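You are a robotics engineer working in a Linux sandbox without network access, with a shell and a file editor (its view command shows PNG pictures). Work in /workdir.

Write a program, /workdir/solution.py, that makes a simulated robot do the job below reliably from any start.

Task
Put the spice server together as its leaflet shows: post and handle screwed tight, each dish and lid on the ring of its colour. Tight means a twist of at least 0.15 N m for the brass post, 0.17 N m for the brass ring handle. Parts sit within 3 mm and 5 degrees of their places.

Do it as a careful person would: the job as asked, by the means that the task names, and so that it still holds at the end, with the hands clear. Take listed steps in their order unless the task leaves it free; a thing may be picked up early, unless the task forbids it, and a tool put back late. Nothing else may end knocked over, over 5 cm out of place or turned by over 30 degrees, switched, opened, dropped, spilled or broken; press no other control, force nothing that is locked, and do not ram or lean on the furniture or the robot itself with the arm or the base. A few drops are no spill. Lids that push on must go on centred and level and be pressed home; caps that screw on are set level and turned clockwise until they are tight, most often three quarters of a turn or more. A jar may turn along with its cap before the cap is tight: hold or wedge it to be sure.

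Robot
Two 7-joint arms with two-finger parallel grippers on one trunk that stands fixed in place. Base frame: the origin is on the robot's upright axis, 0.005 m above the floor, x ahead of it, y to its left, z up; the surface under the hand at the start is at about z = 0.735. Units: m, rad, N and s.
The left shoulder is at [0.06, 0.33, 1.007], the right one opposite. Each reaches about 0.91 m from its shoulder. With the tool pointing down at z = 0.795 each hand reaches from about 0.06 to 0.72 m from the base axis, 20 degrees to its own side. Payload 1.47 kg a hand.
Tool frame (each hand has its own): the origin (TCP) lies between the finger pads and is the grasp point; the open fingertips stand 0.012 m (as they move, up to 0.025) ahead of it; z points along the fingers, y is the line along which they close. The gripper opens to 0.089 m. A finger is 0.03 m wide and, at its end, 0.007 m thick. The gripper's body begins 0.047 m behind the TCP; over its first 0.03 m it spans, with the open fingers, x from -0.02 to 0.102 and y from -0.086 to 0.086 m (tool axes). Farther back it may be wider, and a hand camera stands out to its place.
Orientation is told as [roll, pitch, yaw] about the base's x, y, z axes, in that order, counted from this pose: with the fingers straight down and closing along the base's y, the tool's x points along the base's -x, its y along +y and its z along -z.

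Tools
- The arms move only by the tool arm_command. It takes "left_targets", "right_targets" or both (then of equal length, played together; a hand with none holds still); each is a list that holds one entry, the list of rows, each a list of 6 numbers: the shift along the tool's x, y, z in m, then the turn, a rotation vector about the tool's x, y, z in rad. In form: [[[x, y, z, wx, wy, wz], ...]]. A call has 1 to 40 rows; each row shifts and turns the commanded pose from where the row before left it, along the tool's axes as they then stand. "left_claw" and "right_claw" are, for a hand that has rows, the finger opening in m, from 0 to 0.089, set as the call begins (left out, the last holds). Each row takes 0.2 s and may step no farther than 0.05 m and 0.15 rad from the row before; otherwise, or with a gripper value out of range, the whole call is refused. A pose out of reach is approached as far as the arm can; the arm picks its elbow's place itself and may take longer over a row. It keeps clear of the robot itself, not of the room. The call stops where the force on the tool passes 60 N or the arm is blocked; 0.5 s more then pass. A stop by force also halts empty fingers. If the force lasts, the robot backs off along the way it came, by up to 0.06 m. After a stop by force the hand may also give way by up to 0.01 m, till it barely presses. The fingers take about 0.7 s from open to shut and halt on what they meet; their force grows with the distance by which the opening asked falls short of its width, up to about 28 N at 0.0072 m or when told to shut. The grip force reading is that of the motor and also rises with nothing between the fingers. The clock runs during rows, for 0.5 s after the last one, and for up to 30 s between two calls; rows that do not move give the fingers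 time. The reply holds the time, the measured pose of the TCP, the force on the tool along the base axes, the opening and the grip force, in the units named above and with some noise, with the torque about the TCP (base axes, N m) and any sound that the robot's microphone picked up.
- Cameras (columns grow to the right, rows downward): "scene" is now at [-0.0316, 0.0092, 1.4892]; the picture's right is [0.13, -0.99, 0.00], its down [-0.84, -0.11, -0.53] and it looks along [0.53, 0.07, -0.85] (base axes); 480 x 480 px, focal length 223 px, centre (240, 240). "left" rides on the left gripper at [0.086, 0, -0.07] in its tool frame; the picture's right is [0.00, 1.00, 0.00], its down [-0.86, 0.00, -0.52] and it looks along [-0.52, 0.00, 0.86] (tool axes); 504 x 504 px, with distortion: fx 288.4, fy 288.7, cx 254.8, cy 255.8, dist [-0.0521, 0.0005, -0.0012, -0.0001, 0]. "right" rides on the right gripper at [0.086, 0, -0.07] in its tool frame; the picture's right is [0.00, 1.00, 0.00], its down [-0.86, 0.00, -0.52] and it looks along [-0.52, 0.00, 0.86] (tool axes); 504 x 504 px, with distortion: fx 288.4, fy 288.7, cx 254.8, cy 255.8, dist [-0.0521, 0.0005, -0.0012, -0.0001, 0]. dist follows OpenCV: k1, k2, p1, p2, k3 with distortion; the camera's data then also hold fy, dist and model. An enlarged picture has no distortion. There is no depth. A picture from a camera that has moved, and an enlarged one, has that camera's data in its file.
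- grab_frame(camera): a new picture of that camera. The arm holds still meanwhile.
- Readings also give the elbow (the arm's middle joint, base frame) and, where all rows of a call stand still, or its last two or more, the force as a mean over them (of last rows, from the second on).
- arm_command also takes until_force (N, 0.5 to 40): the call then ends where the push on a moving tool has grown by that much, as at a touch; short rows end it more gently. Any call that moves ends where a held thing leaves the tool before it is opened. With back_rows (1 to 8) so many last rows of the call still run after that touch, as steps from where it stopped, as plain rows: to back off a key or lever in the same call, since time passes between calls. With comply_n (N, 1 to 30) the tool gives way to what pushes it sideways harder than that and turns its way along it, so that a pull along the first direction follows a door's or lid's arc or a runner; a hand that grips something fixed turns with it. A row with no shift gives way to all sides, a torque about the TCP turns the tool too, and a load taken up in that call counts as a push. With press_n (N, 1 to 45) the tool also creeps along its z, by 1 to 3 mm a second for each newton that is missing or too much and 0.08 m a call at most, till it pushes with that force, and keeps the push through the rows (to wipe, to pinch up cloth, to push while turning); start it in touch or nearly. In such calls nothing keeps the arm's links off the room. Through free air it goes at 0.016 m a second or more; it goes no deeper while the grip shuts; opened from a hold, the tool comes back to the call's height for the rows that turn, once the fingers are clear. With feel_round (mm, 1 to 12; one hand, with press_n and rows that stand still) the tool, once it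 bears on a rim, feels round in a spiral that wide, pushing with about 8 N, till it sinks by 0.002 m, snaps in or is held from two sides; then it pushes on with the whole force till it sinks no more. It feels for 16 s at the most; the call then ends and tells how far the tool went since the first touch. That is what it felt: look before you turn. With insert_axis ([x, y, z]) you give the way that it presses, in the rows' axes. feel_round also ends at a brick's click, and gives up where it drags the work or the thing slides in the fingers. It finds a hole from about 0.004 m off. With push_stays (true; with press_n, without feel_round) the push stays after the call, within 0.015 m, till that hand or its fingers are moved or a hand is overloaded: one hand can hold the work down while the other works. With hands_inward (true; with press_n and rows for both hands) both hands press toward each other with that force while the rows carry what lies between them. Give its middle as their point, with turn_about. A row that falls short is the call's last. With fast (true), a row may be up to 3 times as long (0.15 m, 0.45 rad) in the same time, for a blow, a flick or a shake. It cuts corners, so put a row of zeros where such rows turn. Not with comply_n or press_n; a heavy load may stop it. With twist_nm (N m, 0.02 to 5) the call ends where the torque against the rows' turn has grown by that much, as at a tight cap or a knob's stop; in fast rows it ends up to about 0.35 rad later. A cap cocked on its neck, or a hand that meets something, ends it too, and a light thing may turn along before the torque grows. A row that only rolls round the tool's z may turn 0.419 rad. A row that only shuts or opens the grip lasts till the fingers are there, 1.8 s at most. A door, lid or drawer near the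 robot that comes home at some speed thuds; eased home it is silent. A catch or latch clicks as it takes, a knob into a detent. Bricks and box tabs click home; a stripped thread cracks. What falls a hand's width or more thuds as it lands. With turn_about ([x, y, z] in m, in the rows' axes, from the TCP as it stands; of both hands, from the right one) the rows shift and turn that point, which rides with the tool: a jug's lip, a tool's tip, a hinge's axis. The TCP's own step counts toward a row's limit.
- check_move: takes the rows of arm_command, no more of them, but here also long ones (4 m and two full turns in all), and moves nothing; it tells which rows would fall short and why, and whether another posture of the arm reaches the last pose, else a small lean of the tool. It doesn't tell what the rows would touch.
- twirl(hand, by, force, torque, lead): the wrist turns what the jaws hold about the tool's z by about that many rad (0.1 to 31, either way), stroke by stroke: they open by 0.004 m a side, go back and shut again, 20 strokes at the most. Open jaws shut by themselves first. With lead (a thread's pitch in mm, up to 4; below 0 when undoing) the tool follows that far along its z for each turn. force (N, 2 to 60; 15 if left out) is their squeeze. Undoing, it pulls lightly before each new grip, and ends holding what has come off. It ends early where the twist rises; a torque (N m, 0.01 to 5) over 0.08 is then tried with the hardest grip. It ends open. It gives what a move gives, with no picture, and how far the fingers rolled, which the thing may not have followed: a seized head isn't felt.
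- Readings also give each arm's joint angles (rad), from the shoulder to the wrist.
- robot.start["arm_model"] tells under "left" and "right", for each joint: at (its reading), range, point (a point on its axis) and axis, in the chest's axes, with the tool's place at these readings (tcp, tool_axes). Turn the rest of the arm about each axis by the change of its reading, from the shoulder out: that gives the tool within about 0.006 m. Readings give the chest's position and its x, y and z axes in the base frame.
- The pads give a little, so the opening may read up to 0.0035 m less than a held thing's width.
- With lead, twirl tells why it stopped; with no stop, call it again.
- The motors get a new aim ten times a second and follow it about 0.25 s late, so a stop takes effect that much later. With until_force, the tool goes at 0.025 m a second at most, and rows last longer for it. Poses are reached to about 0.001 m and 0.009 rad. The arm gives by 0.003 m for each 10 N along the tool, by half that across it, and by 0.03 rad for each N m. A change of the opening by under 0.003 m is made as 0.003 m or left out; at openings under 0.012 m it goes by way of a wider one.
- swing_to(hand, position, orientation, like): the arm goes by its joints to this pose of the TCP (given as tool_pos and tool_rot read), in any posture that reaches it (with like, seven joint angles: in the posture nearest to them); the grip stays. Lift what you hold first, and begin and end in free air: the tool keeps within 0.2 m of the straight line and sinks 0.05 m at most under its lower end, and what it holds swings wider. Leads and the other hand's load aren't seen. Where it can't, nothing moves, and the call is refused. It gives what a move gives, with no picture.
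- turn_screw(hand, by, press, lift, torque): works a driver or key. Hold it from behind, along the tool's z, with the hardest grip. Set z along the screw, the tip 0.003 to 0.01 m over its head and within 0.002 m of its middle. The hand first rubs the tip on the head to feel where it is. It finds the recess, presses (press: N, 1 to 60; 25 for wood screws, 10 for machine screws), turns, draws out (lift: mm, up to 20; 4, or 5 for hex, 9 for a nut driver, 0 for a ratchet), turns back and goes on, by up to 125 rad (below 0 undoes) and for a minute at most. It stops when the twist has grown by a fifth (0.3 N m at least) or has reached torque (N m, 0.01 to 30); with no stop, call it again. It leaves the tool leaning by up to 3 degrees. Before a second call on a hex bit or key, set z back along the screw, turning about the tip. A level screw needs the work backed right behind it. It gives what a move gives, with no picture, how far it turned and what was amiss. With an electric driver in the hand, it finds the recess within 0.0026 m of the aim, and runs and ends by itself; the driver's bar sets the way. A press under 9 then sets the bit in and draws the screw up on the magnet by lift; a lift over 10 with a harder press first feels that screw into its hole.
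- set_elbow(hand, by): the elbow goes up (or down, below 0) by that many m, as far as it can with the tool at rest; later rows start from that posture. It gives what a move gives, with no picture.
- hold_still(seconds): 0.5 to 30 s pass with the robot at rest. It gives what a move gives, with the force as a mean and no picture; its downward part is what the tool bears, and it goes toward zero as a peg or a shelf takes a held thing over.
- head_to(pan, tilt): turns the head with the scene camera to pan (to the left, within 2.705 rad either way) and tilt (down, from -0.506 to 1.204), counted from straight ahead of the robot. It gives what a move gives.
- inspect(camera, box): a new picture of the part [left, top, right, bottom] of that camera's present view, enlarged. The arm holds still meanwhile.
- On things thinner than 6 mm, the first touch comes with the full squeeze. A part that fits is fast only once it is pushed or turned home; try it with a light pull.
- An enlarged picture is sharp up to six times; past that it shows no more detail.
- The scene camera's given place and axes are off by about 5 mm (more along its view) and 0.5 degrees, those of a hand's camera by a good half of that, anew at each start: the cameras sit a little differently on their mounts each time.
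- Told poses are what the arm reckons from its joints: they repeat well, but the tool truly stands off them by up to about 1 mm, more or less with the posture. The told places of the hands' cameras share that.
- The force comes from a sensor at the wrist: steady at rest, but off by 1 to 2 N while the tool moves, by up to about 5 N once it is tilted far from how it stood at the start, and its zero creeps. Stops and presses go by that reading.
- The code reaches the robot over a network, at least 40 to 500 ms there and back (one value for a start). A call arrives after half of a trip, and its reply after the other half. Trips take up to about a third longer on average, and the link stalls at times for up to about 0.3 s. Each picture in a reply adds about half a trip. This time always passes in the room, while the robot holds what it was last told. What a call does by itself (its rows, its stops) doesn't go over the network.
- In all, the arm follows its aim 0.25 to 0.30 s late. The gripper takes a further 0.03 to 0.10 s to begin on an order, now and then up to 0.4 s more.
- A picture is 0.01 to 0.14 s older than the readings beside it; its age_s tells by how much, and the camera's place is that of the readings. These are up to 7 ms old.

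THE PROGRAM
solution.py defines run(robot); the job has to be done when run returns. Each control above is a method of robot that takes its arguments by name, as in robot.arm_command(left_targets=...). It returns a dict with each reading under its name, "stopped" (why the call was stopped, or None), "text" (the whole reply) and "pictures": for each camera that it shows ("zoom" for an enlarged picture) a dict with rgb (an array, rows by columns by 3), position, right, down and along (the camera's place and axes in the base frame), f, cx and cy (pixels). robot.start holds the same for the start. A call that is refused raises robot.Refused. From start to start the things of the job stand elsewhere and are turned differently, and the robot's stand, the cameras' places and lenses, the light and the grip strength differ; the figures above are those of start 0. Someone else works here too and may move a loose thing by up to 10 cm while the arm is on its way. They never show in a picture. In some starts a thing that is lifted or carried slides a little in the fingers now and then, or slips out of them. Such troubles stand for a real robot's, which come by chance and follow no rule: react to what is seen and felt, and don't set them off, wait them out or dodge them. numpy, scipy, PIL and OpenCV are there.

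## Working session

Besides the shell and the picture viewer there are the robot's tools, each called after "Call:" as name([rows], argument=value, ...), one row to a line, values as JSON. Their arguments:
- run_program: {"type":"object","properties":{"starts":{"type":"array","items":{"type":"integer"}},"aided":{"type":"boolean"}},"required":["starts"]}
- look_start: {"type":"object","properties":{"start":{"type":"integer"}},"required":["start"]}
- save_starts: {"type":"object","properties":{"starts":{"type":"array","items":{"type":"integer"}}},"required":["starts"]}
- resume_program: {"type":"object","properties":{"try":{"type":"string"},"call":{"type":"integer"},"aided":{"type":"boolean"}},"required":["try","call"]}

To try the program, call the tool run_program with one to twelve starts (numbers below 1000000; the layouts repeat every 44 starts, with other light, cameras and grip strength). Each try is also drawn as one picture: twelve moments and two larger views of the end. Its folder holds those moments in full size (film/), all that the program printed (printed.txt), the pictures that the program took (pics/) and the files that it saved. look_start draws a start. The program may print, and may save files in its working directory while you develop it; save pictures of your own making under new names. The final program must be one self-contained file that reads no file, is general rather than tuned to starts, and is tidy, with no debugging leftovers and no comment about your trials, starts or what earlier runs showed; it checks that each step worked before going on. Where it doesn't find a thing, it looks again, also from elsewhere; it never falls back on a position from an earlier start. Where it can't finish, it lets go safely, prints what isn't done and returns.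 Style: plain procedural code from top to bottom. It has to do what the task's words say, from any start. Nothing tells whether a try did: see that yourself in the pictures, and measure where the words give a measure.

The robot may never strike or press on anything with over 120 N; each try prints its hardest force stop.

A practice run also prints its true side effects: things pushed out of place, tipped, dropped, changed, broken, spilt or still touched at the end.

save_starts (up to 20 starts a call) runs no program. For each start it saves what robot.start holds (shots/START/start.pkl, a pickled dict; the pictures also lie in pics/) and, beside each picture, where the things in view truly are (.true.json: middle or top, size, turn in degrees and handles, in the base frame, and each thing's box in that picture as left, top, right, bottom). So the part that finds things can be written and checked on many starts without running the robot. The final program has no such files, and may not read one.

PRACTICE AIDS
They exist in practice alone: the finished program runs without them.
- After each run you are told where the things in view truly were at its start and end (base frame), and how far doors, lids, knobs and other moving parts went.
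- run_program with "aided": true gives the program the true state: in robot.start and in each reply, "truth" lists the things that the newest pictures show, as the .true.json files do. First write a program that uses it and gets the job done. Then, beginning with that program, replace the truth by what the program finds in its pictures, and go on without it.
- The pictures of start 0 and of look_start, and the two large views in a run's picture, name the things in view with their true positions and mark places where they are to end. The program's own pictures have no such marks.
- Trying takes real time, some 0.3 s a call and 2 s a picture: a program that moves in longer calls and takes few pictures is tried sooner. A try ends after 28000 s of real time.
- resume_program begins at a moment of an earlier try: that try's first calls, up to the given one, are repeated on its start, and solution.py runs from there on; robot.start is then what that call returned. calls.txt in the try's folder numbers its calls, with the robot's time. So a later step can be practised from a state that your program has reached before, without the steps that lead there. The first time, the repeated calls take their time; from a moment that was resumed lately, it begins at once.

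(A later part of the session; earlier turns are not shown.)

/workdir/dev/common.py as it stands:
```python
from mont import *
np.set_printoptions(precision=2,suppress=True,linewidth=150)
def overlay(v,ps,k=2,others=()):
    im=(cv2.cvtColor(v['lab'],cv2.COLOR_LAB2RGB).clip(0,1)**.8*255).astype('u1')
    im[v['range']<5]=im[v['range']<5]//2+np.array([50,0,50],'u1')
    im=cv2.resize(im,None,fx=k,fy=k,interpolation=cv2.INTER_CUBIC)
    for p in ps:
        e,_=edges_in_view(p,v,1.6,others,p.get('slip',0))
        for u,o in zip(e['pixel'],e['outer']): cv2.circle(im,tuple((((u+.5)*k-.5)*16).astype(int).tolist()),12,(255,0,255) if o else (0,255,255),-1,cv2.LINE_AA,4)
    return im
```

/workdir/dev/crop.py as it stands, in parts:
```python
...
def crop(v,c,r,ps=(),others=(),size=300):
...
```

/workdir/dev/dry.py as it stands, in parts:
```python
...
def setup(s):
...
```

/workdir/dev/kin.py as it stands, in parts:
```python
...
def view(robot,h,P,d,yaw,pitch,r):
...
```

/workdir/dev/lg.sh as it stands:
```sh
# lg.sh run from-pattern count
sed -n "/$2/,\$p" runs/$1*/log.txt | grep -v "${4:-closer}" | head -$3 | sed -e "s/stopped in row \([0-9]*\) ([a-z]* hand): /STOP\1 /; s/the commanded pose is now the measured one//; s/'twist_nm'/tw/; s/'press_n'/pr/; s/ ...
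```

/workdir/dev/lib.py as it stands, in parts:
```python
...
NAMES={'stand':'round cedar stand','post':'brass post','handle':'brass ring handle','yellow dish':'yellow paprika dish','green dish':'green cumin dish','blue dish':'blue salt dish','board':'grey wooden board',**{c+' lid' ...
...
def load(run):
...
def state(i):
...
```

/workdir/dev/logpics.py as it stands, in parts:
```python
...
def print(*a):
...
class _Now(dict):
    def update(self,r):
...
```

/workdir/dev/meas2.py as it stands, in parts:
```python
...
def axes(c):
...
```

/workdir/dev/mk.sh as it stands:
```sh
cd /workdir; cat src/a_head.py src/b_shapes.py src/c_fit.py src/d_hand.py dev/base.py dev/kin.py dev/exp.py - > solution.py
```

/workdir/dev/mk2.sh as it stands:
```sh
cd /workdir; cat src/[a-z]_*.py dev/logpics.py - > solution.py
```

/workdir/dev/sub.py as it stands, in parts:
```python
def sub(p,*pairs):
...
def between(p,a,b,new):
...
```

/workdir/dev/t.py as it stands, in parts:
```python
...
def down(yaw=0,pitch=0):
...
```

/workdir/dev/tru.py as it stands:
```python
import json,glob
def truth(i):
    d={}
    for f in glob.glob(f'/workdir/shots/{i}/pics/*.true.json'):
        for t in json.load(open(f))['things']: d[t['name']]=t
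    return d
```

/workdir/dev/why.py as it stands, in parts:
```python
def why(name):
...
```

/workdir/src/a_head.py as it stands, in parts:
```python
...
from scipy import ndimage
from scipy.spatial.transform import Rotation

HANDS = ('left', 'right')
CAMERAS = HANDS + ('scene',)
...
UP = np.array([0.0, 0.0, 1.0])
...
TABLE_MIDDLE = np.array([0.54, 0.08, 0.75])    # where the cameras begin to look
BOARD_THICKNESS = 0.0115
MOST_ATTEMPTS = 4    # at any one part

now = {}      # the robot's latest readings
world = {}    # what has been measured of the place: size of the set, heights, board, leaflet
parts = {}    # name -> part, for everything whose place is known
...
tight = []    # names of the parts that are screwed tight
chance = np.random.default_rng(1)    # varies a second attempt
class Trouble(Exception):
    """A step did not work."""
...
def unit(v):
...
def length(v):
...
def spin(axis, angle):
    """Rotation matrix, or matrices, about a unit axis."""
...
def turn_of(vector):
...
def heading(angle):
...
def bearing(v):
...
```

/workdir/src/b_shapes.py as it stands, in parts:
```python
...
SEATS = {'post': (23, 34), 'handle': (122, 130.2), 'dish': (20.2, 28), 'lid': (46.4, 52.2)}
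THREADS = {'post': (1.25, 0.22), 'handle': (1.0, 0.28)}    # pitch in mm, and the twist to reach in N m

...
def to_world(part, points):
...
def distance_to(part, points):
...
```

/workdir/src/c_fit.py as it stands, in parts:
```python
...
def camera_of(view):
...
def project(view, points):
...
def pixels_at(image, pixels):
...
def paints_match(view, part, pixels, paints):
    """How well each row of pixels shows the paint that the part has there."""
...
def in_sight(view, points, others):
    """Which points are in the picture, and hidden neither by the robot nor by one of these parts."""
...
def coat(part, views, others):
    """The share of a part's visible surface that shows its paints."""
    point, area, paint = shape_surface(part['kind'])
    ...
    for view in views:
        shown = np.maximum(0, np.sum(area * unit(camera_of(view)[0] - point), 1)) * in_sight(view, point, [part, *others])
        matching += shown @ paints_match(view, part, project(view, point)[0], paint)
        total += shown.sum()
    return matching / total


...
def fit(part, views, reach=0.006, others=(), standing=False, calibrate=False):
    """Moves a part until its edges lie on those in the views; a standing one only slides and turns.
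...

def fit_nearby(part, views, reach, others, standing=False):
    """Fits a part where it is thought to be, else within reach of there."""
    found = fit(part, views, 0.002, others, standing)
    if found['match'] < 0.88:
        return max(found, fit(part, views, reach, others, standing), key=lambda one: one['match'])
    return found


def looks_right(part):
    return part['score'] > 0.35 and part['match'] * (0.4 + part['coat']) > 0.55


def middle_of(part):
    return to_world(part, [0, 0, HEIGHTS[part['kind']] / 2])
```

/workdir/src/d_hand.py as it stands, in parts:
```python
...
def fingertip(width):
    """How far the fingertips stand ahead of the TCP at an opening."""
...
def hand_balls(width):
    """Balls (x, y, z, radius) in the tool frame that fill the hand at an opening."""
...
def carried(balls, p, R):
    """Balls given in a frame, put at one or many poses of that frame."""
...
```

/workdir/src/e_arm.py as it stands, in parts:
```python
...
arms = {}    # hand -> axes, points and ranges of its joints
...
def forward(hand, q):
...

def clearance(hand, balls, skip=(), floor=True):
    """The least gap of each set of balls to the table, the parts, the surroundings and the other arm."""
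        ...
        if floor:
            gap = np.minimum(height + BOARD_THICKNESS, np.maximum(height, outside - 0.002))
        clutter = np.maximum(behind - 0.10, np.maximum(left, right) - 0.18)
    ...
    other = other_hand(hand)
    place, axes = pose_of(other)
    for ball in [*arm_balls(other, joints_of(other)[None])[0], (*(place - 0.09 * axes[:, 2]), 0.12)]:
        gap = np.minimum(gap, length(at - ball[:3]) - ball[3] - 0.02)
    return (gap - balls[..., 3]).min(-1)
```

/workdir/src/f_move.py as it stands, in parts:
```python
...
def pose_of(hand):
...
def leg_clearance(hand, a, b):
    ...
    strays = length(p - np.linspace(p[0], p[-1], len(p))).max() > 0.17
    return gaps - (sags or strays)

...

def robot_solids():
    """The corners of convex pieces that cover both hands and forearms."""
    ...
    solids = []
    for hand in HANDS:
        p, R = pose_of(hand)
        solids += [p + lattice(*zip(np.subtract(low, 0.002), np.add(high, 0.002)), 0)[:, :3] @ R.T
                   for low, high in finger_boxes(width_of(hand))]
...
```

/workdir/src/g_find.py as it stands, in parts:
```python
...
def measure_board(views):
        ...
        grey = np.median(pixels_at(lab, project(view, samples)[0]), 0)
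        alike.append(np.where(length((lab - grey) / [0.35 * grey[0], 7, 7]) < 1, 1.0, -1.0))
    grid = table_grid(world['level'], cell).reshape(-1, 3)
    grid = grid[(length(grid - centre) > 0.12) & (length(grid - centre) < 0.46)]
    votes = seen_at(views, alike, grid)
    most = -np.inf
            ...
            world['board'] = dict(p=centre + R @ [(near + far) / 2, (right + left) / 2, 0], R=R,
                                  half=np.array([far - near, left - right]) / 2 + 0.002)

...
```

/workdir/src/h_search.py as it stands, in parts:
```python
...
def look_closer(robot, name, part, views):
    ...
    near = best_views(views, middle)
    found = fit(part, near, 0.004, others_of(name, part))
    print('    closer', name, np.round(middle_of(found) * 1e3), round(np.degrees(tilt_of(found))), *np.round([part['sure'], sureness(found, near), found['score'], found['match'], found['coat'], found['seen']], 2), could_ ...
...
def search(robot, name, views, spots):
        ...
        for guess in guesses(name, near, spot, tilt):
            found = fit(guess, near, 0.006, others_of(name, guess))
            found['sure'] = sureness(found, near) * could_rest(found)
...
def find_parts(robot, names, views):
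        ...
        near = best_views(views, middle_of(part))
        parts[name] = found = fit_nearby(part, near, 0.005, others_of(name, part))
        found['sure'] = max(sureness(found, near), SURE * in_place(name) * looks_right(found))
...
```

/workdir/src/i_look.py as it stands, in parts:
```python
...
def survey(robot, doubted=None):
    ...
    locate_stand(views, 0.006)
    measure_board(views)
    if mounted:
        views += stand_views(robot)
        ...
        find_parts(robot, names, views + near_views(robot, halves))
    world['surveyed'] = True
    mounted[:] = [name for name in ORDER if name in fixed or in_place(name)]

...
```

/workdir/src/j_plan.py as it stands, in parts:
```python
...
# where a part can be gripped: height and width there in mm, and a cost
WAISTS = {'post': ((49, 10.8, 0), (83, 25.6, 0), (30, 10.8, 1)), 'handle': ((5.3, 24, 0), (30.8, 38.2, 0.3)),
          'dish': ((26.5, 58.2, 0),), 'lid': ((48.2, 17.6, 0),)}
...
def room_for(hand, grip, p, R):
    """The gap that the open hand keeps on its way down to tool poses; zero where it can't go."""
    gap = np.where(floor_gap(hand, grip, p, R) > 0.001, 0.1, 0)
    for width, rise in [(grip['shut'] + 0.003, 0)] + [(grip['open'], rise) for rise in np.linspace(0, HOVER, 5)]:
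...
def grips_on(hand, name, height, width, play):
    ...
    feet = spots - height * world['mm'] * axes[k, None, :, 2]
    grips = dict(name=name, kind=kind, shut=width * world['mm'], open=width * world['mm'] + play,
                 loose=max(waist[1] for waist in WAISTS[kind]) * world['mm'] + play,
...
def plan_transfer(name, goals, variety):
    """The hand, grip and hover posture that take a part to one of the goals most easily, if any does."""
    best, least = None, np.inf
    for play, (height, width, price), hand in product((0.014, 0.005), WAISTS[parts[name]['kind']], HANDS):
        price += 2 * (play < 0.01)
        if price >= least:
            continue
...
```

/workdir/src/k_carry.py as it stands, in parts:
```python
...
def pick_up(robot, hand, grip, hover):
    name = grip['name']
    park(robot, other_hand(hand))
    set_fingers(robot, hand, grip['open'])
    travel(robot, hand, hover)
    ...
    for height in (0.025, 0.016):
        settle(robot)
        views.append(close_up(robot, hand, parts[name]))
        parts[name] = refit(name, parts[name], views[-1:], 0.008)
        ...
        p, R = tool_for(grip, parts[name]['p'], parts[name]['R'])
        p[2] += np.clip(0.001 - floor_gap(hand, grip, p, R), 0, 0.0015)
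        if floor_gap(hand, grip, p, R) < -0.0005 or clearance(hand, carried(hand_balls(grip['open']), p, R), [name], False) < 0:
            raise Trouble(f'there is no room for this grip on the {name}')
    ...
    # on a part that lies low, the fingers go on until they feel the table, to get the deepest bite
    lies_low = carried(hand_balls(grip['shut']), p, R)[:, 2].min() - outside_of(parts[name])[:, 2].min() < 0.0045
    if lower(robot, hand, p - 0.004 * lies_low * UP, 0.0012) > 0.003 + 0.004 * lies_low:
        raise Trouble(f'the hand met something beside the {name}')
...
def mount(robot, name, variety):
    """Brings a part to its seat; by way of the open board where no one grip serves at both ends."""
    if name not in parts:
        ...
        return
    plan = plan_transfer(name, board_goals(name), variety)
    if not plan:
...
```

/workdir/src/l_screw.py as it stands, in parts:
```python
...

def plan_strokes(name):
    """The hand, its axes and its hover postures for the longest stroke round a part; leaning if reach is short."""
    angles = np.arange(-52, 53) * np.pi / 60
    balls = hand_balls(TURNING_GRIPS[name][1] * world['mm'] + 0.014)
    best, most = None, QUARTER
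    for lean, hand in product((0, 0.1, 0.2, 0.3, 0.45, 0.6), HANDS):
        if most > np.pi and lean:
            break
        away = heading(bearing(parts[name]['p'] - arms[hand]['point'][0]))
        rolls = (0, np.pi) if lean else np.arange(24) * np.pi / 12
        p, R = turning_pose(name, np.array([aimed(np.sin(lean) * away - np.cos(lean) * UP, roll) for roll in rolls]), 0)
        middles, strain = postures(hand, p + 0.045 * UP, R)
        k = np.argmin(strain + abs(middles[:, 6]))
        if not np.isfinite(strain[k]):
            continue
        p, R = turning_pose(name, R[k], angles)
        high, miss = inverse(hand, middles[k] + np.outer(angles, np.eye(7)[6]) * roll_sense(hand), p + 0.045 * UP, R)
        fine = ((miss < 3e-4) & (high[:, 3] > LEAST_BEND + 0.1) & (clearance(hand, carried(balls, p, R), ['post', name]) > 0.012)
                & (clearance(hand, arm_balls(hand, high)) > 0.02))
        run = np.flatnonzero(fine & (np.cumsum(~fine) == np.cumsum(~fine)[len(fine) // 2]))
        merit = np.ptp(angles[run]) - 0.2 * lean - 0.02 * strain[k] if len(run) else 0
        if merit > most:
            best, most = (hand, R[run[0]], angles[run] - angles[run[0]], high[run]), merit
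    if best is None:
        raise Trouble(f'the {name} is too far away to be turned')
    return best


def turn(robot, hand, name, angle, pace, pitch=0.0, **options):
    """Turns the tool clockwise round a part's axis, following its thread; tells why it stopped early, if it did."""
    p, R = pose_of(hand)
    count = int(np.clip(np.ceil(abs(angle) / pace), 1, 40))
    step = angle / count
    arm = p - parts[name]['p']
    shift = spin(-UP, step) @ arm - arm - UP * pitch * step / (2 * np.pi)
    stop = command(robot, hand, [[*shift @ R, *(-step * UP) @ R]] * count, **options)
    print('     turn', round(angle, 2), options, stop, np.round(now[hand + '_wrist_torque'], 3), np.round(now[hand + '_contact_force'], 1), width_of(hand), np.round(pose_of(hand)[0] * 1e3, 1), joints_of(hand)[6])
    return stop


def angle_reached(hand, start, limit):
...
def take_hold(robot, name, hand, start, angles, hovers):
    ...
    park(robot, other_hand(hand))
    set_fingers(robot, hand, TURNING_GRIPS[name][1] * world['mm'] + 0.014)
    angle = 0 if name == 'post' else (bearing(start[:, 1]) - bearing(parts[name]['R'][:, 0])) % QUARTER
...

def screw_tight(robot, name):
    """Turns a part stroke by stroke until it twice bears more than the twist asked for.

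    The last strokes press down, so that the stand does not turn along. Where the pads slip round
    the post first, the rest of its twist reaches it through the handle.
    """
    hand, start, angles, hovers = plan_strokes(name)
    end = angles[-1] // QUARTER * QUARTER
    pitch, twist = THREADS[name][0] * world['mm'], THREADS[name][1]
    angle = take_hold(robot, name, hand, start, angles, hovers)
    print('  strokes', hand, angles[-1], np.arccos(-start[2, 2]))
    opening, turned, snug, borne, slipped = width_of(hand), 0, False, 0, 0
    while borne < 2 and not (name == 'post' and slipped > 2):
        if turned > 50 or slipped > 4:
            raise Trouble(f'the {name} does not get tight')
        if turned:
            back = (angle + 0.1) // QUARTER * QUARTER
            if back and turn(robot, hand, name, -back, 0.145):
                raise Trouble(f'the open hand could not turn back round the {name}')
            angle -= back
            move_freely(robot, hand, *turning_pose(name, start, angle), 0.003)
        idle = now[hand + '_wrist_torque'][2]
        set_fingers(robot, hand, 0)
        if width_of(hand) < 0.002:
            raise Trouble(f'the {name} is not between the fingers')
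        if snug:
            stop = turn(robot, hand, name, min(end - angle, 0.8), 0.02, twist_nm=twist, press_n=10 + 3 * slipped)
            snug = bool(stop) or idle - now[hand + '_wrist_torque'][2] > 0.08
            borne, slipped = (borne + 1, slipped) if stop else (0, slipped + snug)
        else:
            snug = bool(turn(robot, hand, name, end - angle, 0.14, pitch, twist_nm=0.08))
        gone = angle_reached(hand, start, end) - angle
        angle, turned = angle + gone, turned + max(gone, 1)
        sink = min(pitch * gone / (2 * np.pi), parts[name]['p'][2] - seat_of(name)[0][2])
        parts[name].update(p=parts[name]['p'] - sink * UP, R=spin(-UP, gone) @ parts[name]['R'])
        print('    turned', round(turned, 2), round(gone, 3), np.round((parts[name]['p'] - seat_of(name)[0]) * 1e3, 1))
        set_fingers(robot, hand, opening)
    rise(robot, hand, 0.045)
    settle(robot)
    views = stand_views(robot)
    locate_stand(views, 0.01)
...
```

View /tmp/m.png

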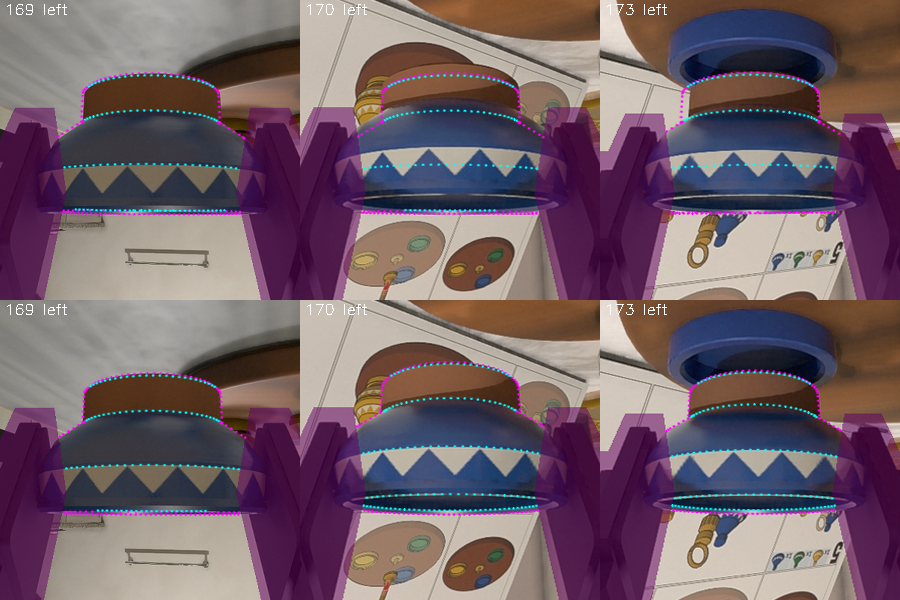

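```bash
cd /workdir && cat > /tmp/a.py <<'EOF'
exec(open('/workdir/dev/lib.py').read())
for d in sorted(glob.glob('/workdir/runs/02[45]*')):
    L=load(d.split('/')[-1]); s=int(d.split('start')[1])%44; T={}
    for k in (132,88,44,0): T.update(truth(s+k))
    t=T[NAMES['board']]; R=spin(UP,np.radians(t['yaw']+90)); h=np.array(t['size'][1::-1])/2; c=np.array(t['centre'])
    state(min(len(L)-1,60)); pts=np.array([c+R@[h[0],0,0],c-R@[h[0],0,0],c+R@[0,h[1],0],c-R@[0,h[1],0]])
    print(s,np.round(-1e3*np.diag(on_board(pts)),1),round(np.degrees(bearing(world['board']['R'][:,0]))-t['yaw']-90,1),t['size'],round(1e3*(world['level']-t['foot_top_z'][1]),1))
EOF
python3 /tmp/a.py; grep -h closer runs/025*/log.txt | tr -s ' ' | awk '{n=NF; print $(n-7),$(n-6),$(n-1)}' | sort | awk '{b=int($1*10); c=int($2*10); if($3=="True") t[b" "c]++} END{for(b=1;b<10;b++){s=b":"; for(c=0;c<10;c++) s=s" "t[b" "c]+0; print s}}'
```

```text
0 [-2.3  0.3 -6.  -0. ] 0.0 [0.53, 0.338, 0.011] 0.7
2 [-39.5   1.5   1.   -4. ] 0.0 [0.537, 0.332, 0.012] 0.4
5 [  0.1   1.9   0.5 -20.5] -0.5 [0.484, 0.35, 0.013] -0.3
7 [-0.2  3.2 -3.2 -2.8] -0.5 [0.534, 0.323, 0.013] 0.5
5 [  0.9   3.1   0.7 -22.7] 0.0 [0.484, 0.35, 0.013] -0.3
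7 [-1.1  2.1 -3.1 -2.9] -0.5 [0.534, 0.323, 0.013] 0.6
12 [ -5.1   3.1  -3.6 -19.4] 0.5 [0.481, 0.336, 0.012] -0.1
14 [-46.6   1.6  -4.7  -0.3] -0.5 [0.511, 0.317, 0.013] 0.3
18 [ 1.2 -0.2 -1.5 -0.5] 0.0 [0.484, 0.335, 0.012] 0.1
20 [-1.5  2.5 -2.7  0.7] 0.0 [0.52, 0.321, 0.013] -0.2
25 [-1.5  1.5 -3.6 -2.4] -0.5 [0.47, 0.33, 0.012] -0.4
29 [ -4.8   0.8  -4.2 -26.8] 0.0 [0.465, 0.314, 0.013] 0.0
1: 0 0 0 0 0 0 0 0 0 0
2: 0 5 48 2 1 0 0 0 0 0
3: 0 0 0 60 2 0 0 0 0 0
4: 0 0 0 2 11 7 3 2 0 0
5: 0 0 0 0 0 3 17 0 0 0
6: 0 0 0 0 0 0 17 13 0 0
7: 0 0 0 0 0 0 1 9 6 0
8: 0 0 0 0 0 0 0 0 9 2
9: 0 0 0 0 0 0 0 0 1 2
```

```bash
cd /workdir && cat > dev/cands.py <<'EOF'
exec(open('/workdir/dev/lib.py').read())
for d in sorted(glob.glob(f'/workdir/runs/{sys.argv[1]}*')):
    s=int(d.split('start')[1])%44; T={}
    for k in (132,88,44,0): T.update(truth(s+k))
    C={}
    for l in open(d+'/log.txt'):
        if l.startswith('survey'): break
        m=re.match(r'\s*closer (.*?) \[',l)
        if not m: continue
        n=[float(x) for x in re.findall(r'-?\d+\.?\d*',l)]; name=m[1]; t=T.get(NAMES[name])
        if 'True' not in l or not t: continue
        ok=length(np.array(n[:3])/1e3-t['centre'])<.02 and abs(n[3]-t['tilt'])<12
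        C.setdefault(name,[[0],[0]])[int(ok)].append(n[5])
    print(s,*[f"{n[0]}{n.split()[-1][0]}:{max(v[1]):.2f}/{max(v[0]):.2f}({len(v[0])+len(v[1])-2})" for n,v in C.items()])
EOF
python3 dev/cands.py 025; cat > /tmp/a.py <<'EOF'
exec(open('/workdir/dev/crop.py').read())
from PIL import Image
ims=[]
L=load('025_start245'); state(47); P=copy.deepcopy(parts); p=P['yellow dish']
vs=best_views([state(i) for i in range(11,47)],middle_of(p)); ims+=[crop(v,middle_of(p),.05,[p],size=220) for v in vs]
load('025_start225'); v=state(198); vs=[state(i) for i in (196,197,198)]; p=parts['green dish']; ims+=[crop(v,middle_of(p),.05,[p],[part_in(h) for h in held],size=220) for v in vs]
vs=[state(i) for i in (12,14,16)]; b=world['board']; ims+=[crop(v,b['p']-b['R'][:,1]*.2,.2,size=220) for v in vs]
Image.fromarray(np.vstack([np.hstack(ims[i:i+3]) for i in (0,3,6)])).save('/tmp/m.png')
EOF
python3 /tmp/a.py
```

```text
5 bd:0.53/0.00(1) bl:0.67/0.00(1) gd:0.60/0.00(1) gl:0.73/0.00(1) yd:0.57/0.00(1) yl:0.67/0.00(1) hh:0.71/0.00(2) pp:0.73/0.00(2)
7 bd:0.65/0.00(1) bl:0.62/0.00(1) gd:0.68/0.28(4) gl:0.69/0.00(1) yd:0.74/0.00(1) yl:0.75/0.00(1) hh:0.86/0.00(2) pp:0.80/0.39(4)
12 bd:0.66/0.00(1) bl:0.70/0.00(1) gd:0.67/0.00(1) gl:0.00/0.65(1) yd:0.68/0.00(1) yl:0.75/0.00(1) hh:0.88/0.24(4) pp:0.91/0.00(2)
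14 bd:0.59/0.00(1) bl:0.61/0.00(1) gd:0.67/0.00(1) gl:0.64/0.00(1) yd:0.65/0.00(1) yl:0.69/0.00(1) hh:0.89/0.00(2) pp:0.43/0.28(16)
18 bd:0.66/0.00(1) bl:0.48/0.00(1) gd:0.60/0.00(1) gl:0.64/0.00(1) yd:0.71/0.00(1) yl:0.63/0.00(1) hh:0.77/0.00(2) pp:0.70/0.00(2)
20 bd:0.57/0.00(1) bl:0.64/0.00(1) gd:0.54/0.00(1) gl:0.63/0.00(1) yd:0.67/0.00(1) yl:0.77/0.00(1) hh:0.84/0.00(2) pp:0.81/0.00(2)
25 bd:0.54/0.00(1) bl:0.68/0.00(1) gd:0.63/0.19(2) gl:0.70/0.00(1) yd:0.00/0.38(21) yl:0.76/0.00(1) hh:0.68/0.46(2) pp:0.89/0.46(4)
29 bd:0.53/0.00(1) bl:0.61/0.00(1) gd:0.66/0.00(1) gl:0.69/0.00(1) yd:0.53/0.00(1) yl:0.76/0.00(1) hh:0.73/0.00(2) pp:0.86/0.00(2)
```

View /tmp/m.png

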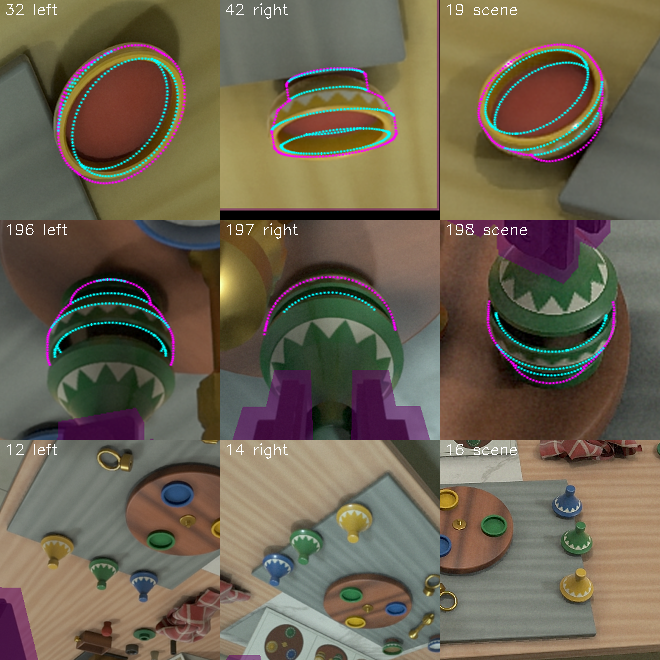

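```bash
cd /workdir && cat > /tmp/e.py <<'EOF'
exec(open('dev/sub.py').read())
sub('a_head.py',("BOARD_THICKNESS = 0.0115","BOARD_THICKNESS = 0.0122"),("MOST_ATTEMPTS = 4","MOST_ATTEMPTS = 8"),
 ("from scipy.spatial.transform","from scipy.spatial.distance import cdist\nfrom scipy.spatial.transform"))
sub('c_fit.py',("""        shown = np.maximum(0, np.sum(area * unit(camera_of(view)[0] - point), 1)) * in_sight(view, point, [part, *others])
        matching += shown @ paints_match(view, part, project(view, point)[0], paint)
""","""        pixels = project(view, point)[0]
        shown = np.maximum(0, np.sum(area * unit(camera_of(view)[0] - point), 1)) * in_sight(view, point, [part, *others])
        shown *= np.clip(12 * pixels_at(view['hsv'], pixels)[:, 2] - 0.7, 0.05, 1)
        matching += shown @ paints_match(view, part, pixels, paint)
"""),("visible surface that shows","visible, lit surface that shows"))
between('c_fit.py','def fit_nearby(','def looks_right(','''def fit_nearby(part, views, reach, others, standing=False):
    """Fits a part where it is thought to be; while that fits badly, also from poses within reach of there."""
    best, middle = fit(part, views, 0.002, others, standing), middle_of(part)
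    for jolt in (0, 1, 1, 1, 1, 1, 1, 2, 2, 2):
        if best['match'] > (0.76 if jolt else 0.88):
            break
        shift = 0.4 * reach * jolt * chance.normal(size=3) * [1, 1, not standing]
        turn = turn_of(0.08 * jolt * chance.normal(size=3) * (not standing))
        found = fit(dict(part, p=middle + shift + turn @ (part['p'] - middle), R=turn @ part['R']),
                    views, reach, others, standing)
        if found['match'] + found['score'] > best['match'] + best['score'] + 0.04 * jolt:
            best = found
    return best


''')
sub('e_arm.py',("""    place, axes = pose_of(other)
    for ball in [*arm_balls(other, joints_of(other)[None])[0], (*(place - 0.09 * axes[:, 2]), 0.12)]:
        gap = np.minimum(gap, length(at - ball[:3]) - ball[3] - 0.02)
    return (gap - balls[..., 3]).min(-1)
""","""    theirs = np.vstack([arm_balls(other, joints_of(other)[None])[0], carried(load_balls(other), *pose_of(other))])
    return np.minimum((gap - balls[..., 3]).min(-1), 0.5 * apart(balls, theirs))
"""),("def clearance(hand,",'''def apart(balls, others):
    """The least gap, up to 0.2 m, between each set of balls and other balls."""
    gaps = np.full(balls.shape[:-2], 0.2)
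    for k in np.ndindex(gaps.shape):
        at = balls[k][:, :3]
        near = others[length(others[:, :3] - np.clip(others[:, :3], at.min(0), at.max(0))) < others[:, 3] + 0.2]
        gaps[k] = (cdist(at, near[:, :3]) - balls[k][:, 3:] - near[:, 3]).min(initial=0.2)
    return gaps


def clearance(hand,'''))
sub('g_find.py',("""1.0, -1.0))
""","""1.0, -1.0))
        for part in parts.values():
            cv2.fillConvexPoly(alike[-1], cv2.convexHull(project(view, outside_of(part))[0].astype(np.int32)), 0)
"""),("/ 2 + 0.002)","/ 2 + 0.001)"))
sub('e_arm.py',("np.maximum(height, outside - 0.002)","np.maximum(height, outside - 0.001)"))
sub('i_look.py',("    measure_board(views)\n    if mounted:","    if mounted:"),("    world['surveyed'] = True\n","    measure_board(views[:2 * len(CAMERAS)])\n    world['surveyed'] = True\n"))
sub('h_search.py',("found = fit(part, near, 0.004, others_of(name, part))","found = fit_nearby(part, near, 0.005, others_of(name, part))"),
("found = fit(guess, near, 0.006, others_of(name, guess))","found = fit(guess, near, 0.006, others_of(name, guess), tilt == 0)"))
sub('j_plan.py',("'handle': ((5.3, 24, 0), (30.8, 38.2, 0.3))","'handle': ((30.8, 38.2, 0), (5.3, 24, 1))"),
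("floor_gap(hand, grip, p, R) > 0.001, 0.1, 0)","floor_gap(hand, grip, p, R) > 0, 0.1, 0)"),
("""    best, least = None, np.inf
""","""    best, least = None, np.inf
    sunk = world['level'] - outside_of(parts[name])[:, 2].min()
    parts[name]['p'] += np.clip(sunk - BOARD_THICKNESS * (sunk > 0.006), 0, 0.002) * UP
"""))
sub('k_carry.py',("""        p[2] += np.clip(0.001 - floor_gap(hand, grip, p, R), 0, 0.0015)
        if floor_gap(hand, grip, p, R) < -0.0005 or""","""        if floor_gap(hand, grip, p, R) < -0.0025 or"""),
("lies_low = carried(hand_balls(grip['shut']), p, R)[:, 2].min() - outside_of(parts[name])[:, 2].min() < 0.0045",
 "lies_low = to_world(parts[name], grip['height'] * UP)[2] - outside_of(parts[name])[:, 2].min() < 0.0095"),
("p - 0.004 * lies_low * UP, 0.0012) > 0.003 + 0.004 * lies_low","p - 0.003 * lies_low * UP, 0.0012) > 0.003 + 0.003 * lies_low"))
sub('j_plan.py',("grips = dict(name=name, kind=kind, shut","grips = dict(name=name, kind=kind, height=height, shut"))
between('k_carry.py',"    plan = plan_transfer(name, board_goals(name), variety)",None,'''    gaps = {key: distance_to(parts[key], outside_of(parts[name])).min() for key in undone() if key in parts}
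    for mover in [name] + sorted((key for key in gaps if key != name and gaps[key] < 0.05), key=gaps.get):
        plan = plan_transfer(mover, board_goals(mover), variety)
        if plan:
            pick_up(robot, *plan)
            put_on_board(robot, plan[0], variety)
            return
    raise Trouble(f'there is no room to grip the {name}')


''')
sub('k_carry.py',('''    """Brings a part to its seat; by way of the open board where no one grip serves at both ends."""''',
'''    """Brings a part to its seat. Where no one grip serves for that, it or a neighbour goes to the open board."""'''))

between('l_screw.py','def plan_strokes(','def turn(','''def plan_strokes(name):
    """The hand, its axes, the angles and the hover postures for a stroke round a part.

    Where its reach is short the hand leans, and makes short strokes.
    """
    balls = hand_balls(TURNING_GRIPS[name][1] * world['mm'] + 0.014)
    best, least = None, np.inf
    for lean, hand in product((0, 0.15, 0.3, 0.45, 0.6, 0.8), HANDS):
        away = heading(bearing(parts[name]['p'] - arms[hand]['point'][0]))
        rolls = (0, np.pi) if lean else np.arange(24) * np.pi / 12
        p, R = turning_pose(name, np.array([aimed(np.sin(lean) * away - np.cos(lean) * UP, roll) for roll in rolls]), 0)
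        middles, strain = postures(hand, p + 0.045 * UP, R)
        k = np.argmin(strain + abs(middles[:, 6]))
        angles = np.linspace(-1, 1, 41) * (1.1 if lean else 2.45)
        p, R = turning_pose(name, R[k], angles)
        high, miss = inverse(hand, middles[k] + np.outer(angles, np.eye(7)[6]) * roll_sense(hand), p + 0.045 * UP, R)
        cost = strain[k] + 3 * max(0, 1.25 - high[:, 3].min()) + 2 * lean + 5 * (lean > 0)
        if (cost < least and miss.max() < 3e-4 and high[:, 3].min() > LEAST_BEND
                and clearance(hand, carried(balls, p, R), ['post', name]).min() > 0.012
                and clearance(hand, arm_balls(hand, high)).min() > 0.02):
            best, least = (hand, R[0], angles - angles[0], high), cost
    if best is None:
        raise Trouble(f'the {name} is too far away to be turned')
    return best


def pin_stand(robot, hand, strokes):
    """Presses the shut fingers onto the stand's rim, clear of the other arm's strokes; tells whether there was room."""
    other = other_hand(hand)
    swept = np.hstack([carried(hand_balls(0.055), *forward(other, strokes)[:2]), arm_balls(other, strokes)]).reshape(-1, 4)
    swept = swept[swept[:, 3] > 0] - [0, 0, 0.045, 0]
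    poses = [(heading(toward), aimed(-np.sin(tilt) * heading(toward + askew) - np.cos(tilt) * UP, roll))
             for toward, askew, tilt, roll in product(np.arange(24) * np.pi / 12, (-0.5, 0, 0.5), (0.65, 0.8, 0.95),
                                                      (-QUARTER, QUARTER))]
    outward, R = map(np.array, zip(*poses))
    p = parts['stand']['p'] + (85 * outward + 25 * UP) * world['mm'] - fingertip(0) * R[:, :, 2]
    q, strain = postures(hand, p + 0.04 * UP, R)
    balls = np.hstack([carried(hand_balls(0), p, R), arm_balls(hand, q)])
    room = np.minimum(clearance(hand, balls, ['stand']), 0.5 * apart(balls, swept))
    cost = np.where(room > 0.011, strain - 100 * np.minimum(room, 0.022), np.inf)
    k = np.argmin(cost)
    print('  pin', hand, cost[k], room[k], np.round(R[k, :, 2], 2), np.round(outward[k], 2))
    if not np.isfinite(cost[k]):
        return False
    set_fingers(robot, hand, 0)
    travel(robot, hand, q[k])
    if not 0.001 < lower(robot, hand, p[k] - 0.007 * UP, 0.003) < 0.02:
        raise Trouble("the fingers did not meet the stand's rim")
    command(robot, hand, np.zeros((8, 6)), press_n=15, insert_axis=(-R[k, 2]).tolist(), push_stays=True)
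    print('  pinned', np.round((pose_of(hand)[0] - p[k]) * 1e3, 1), now[hand + '_contact_force'], now['stopped'])
    return True


''')
sub('l_screw.py',('''    park(robot, other_hand(hand))
    set_fingers(robot, hand, TURNING''','''    set_fingers(robot, hand, TURNING'''),
('''following its thread; tells why it stopped early, if it did."""''','''following its thread; tells whether the twist stopped it."""'''),
("""joints_of(hand)[6])
    return stop
""","""joints_of(hand)[6], np.round(now[other_hand(hand) + '_contact_force'], 1))
    if stop and 'torque' not in stop:
        raise Trouble(f'a turn round the {name} ended early: {stop}')
    return bool(stop)
"""))
between('l_screw.py','def screw_tight(',None,'''def screw_tight(robot, name):
    """Turns a part stroke by stroke until it twice bears more than the twist asked for.

    The other hand keeps the stand from turning along; where it has no room, the last strokes press down.
    Where the pads slip round the post first, the rest of its twist reaches it through the handle.
    """
    park_both(robot)
    hand, start, angles, hovers = plan_strokes(name)
    press = {} if pin_stand(robot, other_hand(hand), hovers) else dict(press_n=14)
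    angle = take_hold(robot, name, hand, start, angles, hovers)
    print('  strokes', hand, angles[-1], np.arccos(-start[2, 2]))
    pitch, twist = THREADS[name][0] * world['mm'], THREADS[name][1]
    opening, turned, snug, borne, slipped = width_of(hand), 0, False, 0, 0
    while borne < 2 and not (name == 'post' and slipped > 3):
        if turned > 55:
            raise Trouble(f'the {name} does not get tight')
        if turned:
            back = (angle + 0.1) // QUARTER * QUARTER
            turn(robot, hand, name, -back, 0.145)
            angle -= back
            move_freely(robot, hand, *turning_pose(name, start, angle), 0.003)
        set_fingers(robot, hand, 0)
        if width_of(hand) < 0.002:
            raise Trouble(f'the {name} is not between the fingers')
        if snug:
            snug = turn(robot, hand, name, 0.7, 0.02, twist_nm=twist, **press)
            borne, slipped = (borne + 1, slipped) if snug else (0, slipped + (turned > 30))
        else:
            snug = turn(robot, hand, name, angles[-1] // QUARTER * QUARTER - angle, 0.14, pitch, twist_nm=0.08)
        gone = angle_reached(hand, start, angles[-1]) - angle
        angle, turned = angle + gone, turned + max(gone, 0.5)
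        sink = min(pitch * gone / (2 * np.pi), parts[name]['p'][2] - seat_of(name)[0][2])
        parts[name].update(p=parts[name]['p'] - sink * UP, R=spin(-UP, gone) @ parts[name]['R'])
        print('    turned', round(turned, 2), round(gone, 3), np.round((parts[name]['p'] - seat_of(name)[0]) * 1e3, 1))
        set_fingers(robot, hand, opening)
    rise(robot, hand, 0.045)
    if not press:
        rise(robot, other_hand(hand), 0.03)
    settle(robot)
    views = stand_views(robot)
    locate_stand(views, 0.01)
    parts[name] = refit(name, dict(parts[name], p=seat_of(name)[0]), tied(views, parts['stand']), 0.005)
    print('   screwed', np.round((parts[name]['p'] - seat_of(name)[0]) * 1e3, 1), round(turned, 1), slipped)
    if not in_place(name) or parts[name]['p'][2] - seat_of(name)[0][2] > 0.0018:
        raise Trouble(f'the {name} is not screwed home')
    tight.append(name)


''')
sub('f_move.py',("def robot_solids():",'''def upper_first():
    return sorted(HANDS, key=lambda hand: -pose_of(hand)[0][2])


def park_both(robot):
    for hand in upper_first():
        park(robot, hand)


def robot_solids():'''))
sub('i_look.py',("    for hand in HANDS:\n        park(robot, hand)\n","    park_both(robot)\n"))
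sub('m_run.py',("            for hand in HANDS:\n                park(robot, hand)\n","            park_both(robot)\n"),("    settle(robot)\n    for hand in HANDS:","    settle(robot)\n    for hand in upper_first():"))
sub('b_shapes.py',("'handle': (1.0, 0.28)","'handle': (1.0, 0.25)"))
sub('f_move.py',("    return gaps - (sags or strays)","    stretches = b[3] < min(a[3], LEAST_BEND) - 0.1\n    return gaps - (sags or strays or stretches)"))
EOF
python3 /tmp/e.py; cat dev/x_probe.py | head -30; grep -n "twist_nm" runs/025_start234/calls.txt | head -3; sed -n '1,3p' runs/025_start234/calls.txt
cat > /tmp/a.py <<'EOF'
exec(open('/workdir/dev/lib.py').read()); exec(open('/workdir/dev/why.py').read())
L=load('025_start249')
for i in range(len(L)-1,0,-1):
    if 'handle' in L[i][4][1] and L[i][4][0]['surveyed']: state(i); break
world['board']['half']-=.001; t=time.time()
plan_transfer('handle',board_goals('handle'),0); why('handle'); print(time.time()-t)
L=load('025_start245'); vs=[state(i) for i in range(11,47)]; state(47); del parts['yellow dish']
def picture(*a): return vs[0]
print(search(None,'yellow dish',vs,paint_spots(vs[:6],'paprika'))['sure'])
EOF
python3 /tmp/a.py
```

```text
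def _run(robot):
    now.update(robot.start); learn_arms(robot.start)
    world.update(level=.75,mm=.001,surveyed=False)
    get_bearings(robot); survey(robot)
    col='yellow' if world['mm']>.001 else 'blue'
    mount(robot,col+' dish',0); name=col+' lid'
    for h in HANDS: park(robot,h)
    plan=plan_transfer(name,[(seat_of(name)[0],0,0)],0); pick_up(robot,*plan); hand=plan[0]
    seat,entry=seat_of(name); hover_over(robot,hand,[(seat,0,0)],0)
    for dx,dy in ((0,0),(-1,0),(1,0),(-2,0),(2,0),(-3,0),(0,1),(0,-1),(0,2),(0,-2)):
        seat=line_up(robot,hand,entry+.004)
        R=pose_of(hand)[1]; A=np.array([unit(R[:,0]*[1,1,0]),unit(R[:,1]*[1,1,0]),UP])
        for k in range(2): move(robot,hand,pose_of(hand)[0]+seat+np.array([dx,dy,0])@A/1e3+(entry+.002)*UP-part_in(hand)['p'],step=.002)
        before=A@(part_in(hand)['p']-seat)*1e3; d0=parts[col+' dish']['p']-seat_of(col+' dish')[0]
        lower(robot,hand,pose_of(hand)[0]-(before[2]/1e3-.0007)*UP,.001)
        st=bool(now['stopped']); after=A@(part_in(hand)['p']-seat)*1e3
        sight_seat(robot,hand)
        print('PROBE',dx,dy,np.round(before,1),np.round(after,1),st,'seen',np.round(A@(part_in(hand)['p']-seat)*1e3,1),'lean',np.round(np.degrees(A@part_in(hand)['R'][:,2])[:2],1),'dish',np.round(A@d0*1e3,1)[:2],np.round(A@(parts[col+' dish']['p']-seat_of(col+' dish')[0])*1e3,1)[:2],now[hand+'_contact_force'])
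        rise(robot,hand,entry+.004)
    print('\n'*1+'.'*1500)
1 1.1 s hold_still
2 7.0 s swing_to
3 12.7 s swing_to
  plan handle right 3.88 -104.0 (24, 38)
handle tilt 103.9 low -12.2 [0.24 0.12 0.75] stand [0.46 0.17 0.74] mm 0.0010176709503718592
  30.8 left
  30.8 right
  5.3 left
  5.3 right -104(-12,3):2.8+inf 104(12,3):3.9+inf
1.2046961784362793
    closer yellow dish [474. 365. 763.] 0 0.49 0.49 0.66 0.8 0.9 3.0 True 19
0.49332427080550134
```

```bash
cd /workdir && cat > dev/drypin.py <<'EOF'
src=open('/workdir/dev/dry.py').read().split("if __name__")[0]; exec(src)
class Done(Exception): pass
def lower(*a): raise Done
_p=print
for s in map(int,sys.argv[1:]):
    setup(s); out=[]; t=time.time()
    def print(*a): out.append(f'{a[2]:.1f}/{a[3]*1e3:.0f}')
    for n in ('post','handle'):
        parts[n]=new_part(n,seat_of(n)[0]+.005*UP,np.eye(3)); park_both(None)
        try: hand,start,angles,hov=plan_strokes(n)
        except Trouble: out.append('FAR'); continue
        out.append(f'| {hand[0]}{np.arccos(-start[2,2]):.2f} b{hov[:,3].min():.2f}')
        try: pin_stand(None,other_hand(hand),hov)
        except Done: pass
        set_fingers(None,hand,.05); out.append('ok' if next(clear_ways(hand,hov[0]),None) else 'NOWAY')
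    _p(s,round(time.time()-t),np.round(parts['stand']['p'][:2],2),*out,flush=True)
EOF
(python3 dev/drypin.py $(seq 0 2 43) > /tmp/d0.txt 2>&1 &) ; timeout 560 python3 dev/drypin.py $(seq 1 2 43) > /tmp/d1.txt 2>&1; sleep 10; sort -n /tmp/d0.txt /tmp/d1.txt
```

```text
0 5 [0.53 0.04] | l0.00 b1.78 -1.9/20 ok | l0.00 b1.69 -2.1/23 ok
1 5 [0.54 0.12] | l0.00 b1.93 -1.6/17 ok | l0.00 b1.86 -1.9/19 ok
2 5 [0.52 0.09] | r0.00 b1.41 -1.7/18 ok | r0.00 b1.31 -2.0/21 ok
3 5 [0.7  0.06] | l0.45 b1.26 -1.4/16 ok | l0.45 b1.17 -1.8/19 ok
4 5 [ 0.57 -0.01] | l0.00 b1.48 -1.6/19 ok | l0.00 b1.37 -2.0/21 ok
5 5 [0.58 0.1 ] | l0.00 b1.69 -1.7/18 ok | l0.00 b1.61 -1.9/20 ok
6 5 [0.45 0.07] | r0.00 b1.74 -1.8/18 ok | r0.00 b1.64 -2.0/21 ok
7 4 [0.61 0.08] | l0.00 b1.51 -1.8/18 ok | l0.00 b1.41 -2.0/21 ok
8 5 [0.57 0.09] | l0.00 b1.72 -1.6/18 ok | l0.00 b1.64 -1.9/20 ok
9 5 [0.51 0.14] | l0.00 b2.07 -1.4/16 ok | l0.00 b1.99 -1.8/19 ok
10 5 [0.6  0.02] | l0.00 b1.41 -1.5/16 ok | l0.00 b1.32 -1.8/19 ok
11 5 [0.68 0.1 ] | l0.00 b1.13 -1.7/18 ok | l0.00 b0.99 -2.0/21 ok
12 5 [0.58 0.1 ] | l0.00 b1.68 -1.7/18 ok | l0.00 b1.59 -1.9/20 ok
13 5 [0.5  0.21] | l0.00 b2.16 -1.8/19 ok | l0.00 b2.06 -2.1/22 ok
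14 5 [0.58 0.09] | l0.00 b1.64 -1.8/19 ok | l0.00 b1.54 -2.0/21 ok
15 5 [0.54 0.13] | l0.00 b1.93 -1.7/19 ok | l0.00 b1.84 -2.0/21 ok
16 5 [0.6  0.14] | l0.00 b1.66 -1.7/20 ok | l0.00 b1.56 -2.1/22 ok
17 5 [0.54 0.  ] | r0.00 b1.61 -1.8/20 ok | r0.00 b1.51 -2.1/23 ok
18 5 [0.71 0.15] | l0.00 b1.03 -1.7/19 ok | l0.00 b0.87 -2.0/21 ok
19 5 [0.59 0.16] | l0.00 b1.74 -1.7/19 ok | l0.00 b1.64 -2.0/21 ok
20 5 [0.7  0.12] | l0.00 b1.03 -1.8/19 ok | l0.00 b0.85 -2.1/22 ok
21 5 [0.56 0.06] | l0.00 b1.70 -1.6/17 ok | l0.00 b1.62 -1.8/19 ok
22 5 [0.51 0.14] | l0.00 b2.01 -1.7/19 ok | l0.00 b1.92 -2.1/22 ok
23 4 [0.51 0.12] | r0.00 b1.34 -1.6/17 ok | l0.00 b1.93 -1.8/19 ok
24 5 [0.55 0.14] | l0.00 b1.88 -1.9/20 ok | l0.00 b1.78 -2.1/22 ok
25 5 [0.58 0.07] | l0.00 b1.63 -1.5/16 ok | l0.00 b1.54 -1.9/19 ok
26 4 [ 0.5  -0.05] | l0.00 b1.62 -1.6/17 ok | l0.00 b1.53 -1.9/20 ok
27 5 [0.46 0.04] | l0.00 b2.01 -1.8/19 ok | r0.00 b1.74 -2.1/21 ok
28 5 [0.58 0.04] | r0.00 b1.30 -1.5/16 ok | l0.00 b1.47 -1.8/19 ok
29 5 [0.46 0.17] | l0.00 b2.27 -1.8/19 ok | l0.00 b2.18 -2.1/21 ok
30 5 [0.54 0.11] | l0.00 b1.90 -1.7/18 ok | l0.00 b1.81 -2.0/20 ok
31 4 [0.53 0.04] | r0.00 b1.54 -1.8/19 ok | r0.00 b1.45 -2.0/21 ok
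32 5 [ 0.54 -0.02] | r0.00 b1.66 -1.6/17 ok | r0.00 b1.58 -1.9/19 ok
33 5 [0.63 0.12] | l0.00 b1.46 -1.7/18 ok | l0.00 b1.36 -2.0/21 ok
34 5 [0.56 0.12] | l0.00 b1.81 -1.5/16 ok | l0.00 b1.73 -1.8/19 ok
35 5 [0.54 0.14] | l0.00 b1.89 -1.9/20 ok | l0.00 b1.79 -2.1/23 ok
36 5 [0.57 0.03] | l0.00 b1.57 -1.7/18 ok | l0.00 b1.48 -2.0/20 ok
37 5 [0.66 0.12] | l0.00 b1.33 -1.6/18 ok | l0.00 b1.23 -1.9/20 ok
38 5 [0.65 0.13] | l0.00 b1.44 -1.6/18 ok | l0.00 b1.34 -1.8/20 ok
39 5 [0.54 0.13] | l0.00 b1.92 -1.5/16 ok | l0.00 b1.83 -1.9/19 ok
40 5 [0.64 0.09] | l0.00 b1.34 -1.9/20 ok | l0.00 b1.22 -2.1/22 ok
41 4 [0.46 0.12] | r0.00 b1.49 -1.8/19 ok | r0.00 b1.39 -2.0/21 ok
42 5 [0.48 0.15] | l0.00 b2.18 -1.8/19 ok | l0.00 b2.09 -2.1/21 ok
43 5 [0.68 0.13] | l0.00 b1.22 -1.6/18 ok | l0.00 b1.09 -2.0/21 ok
```

```bash
cd /workdir
echo "def undone(): return [n for n in ORDER[:2] if n not in tight]" > dev/x_short.py; sh dev/mk2.sh < dev/x_short.py
```

```text
(no output)
```

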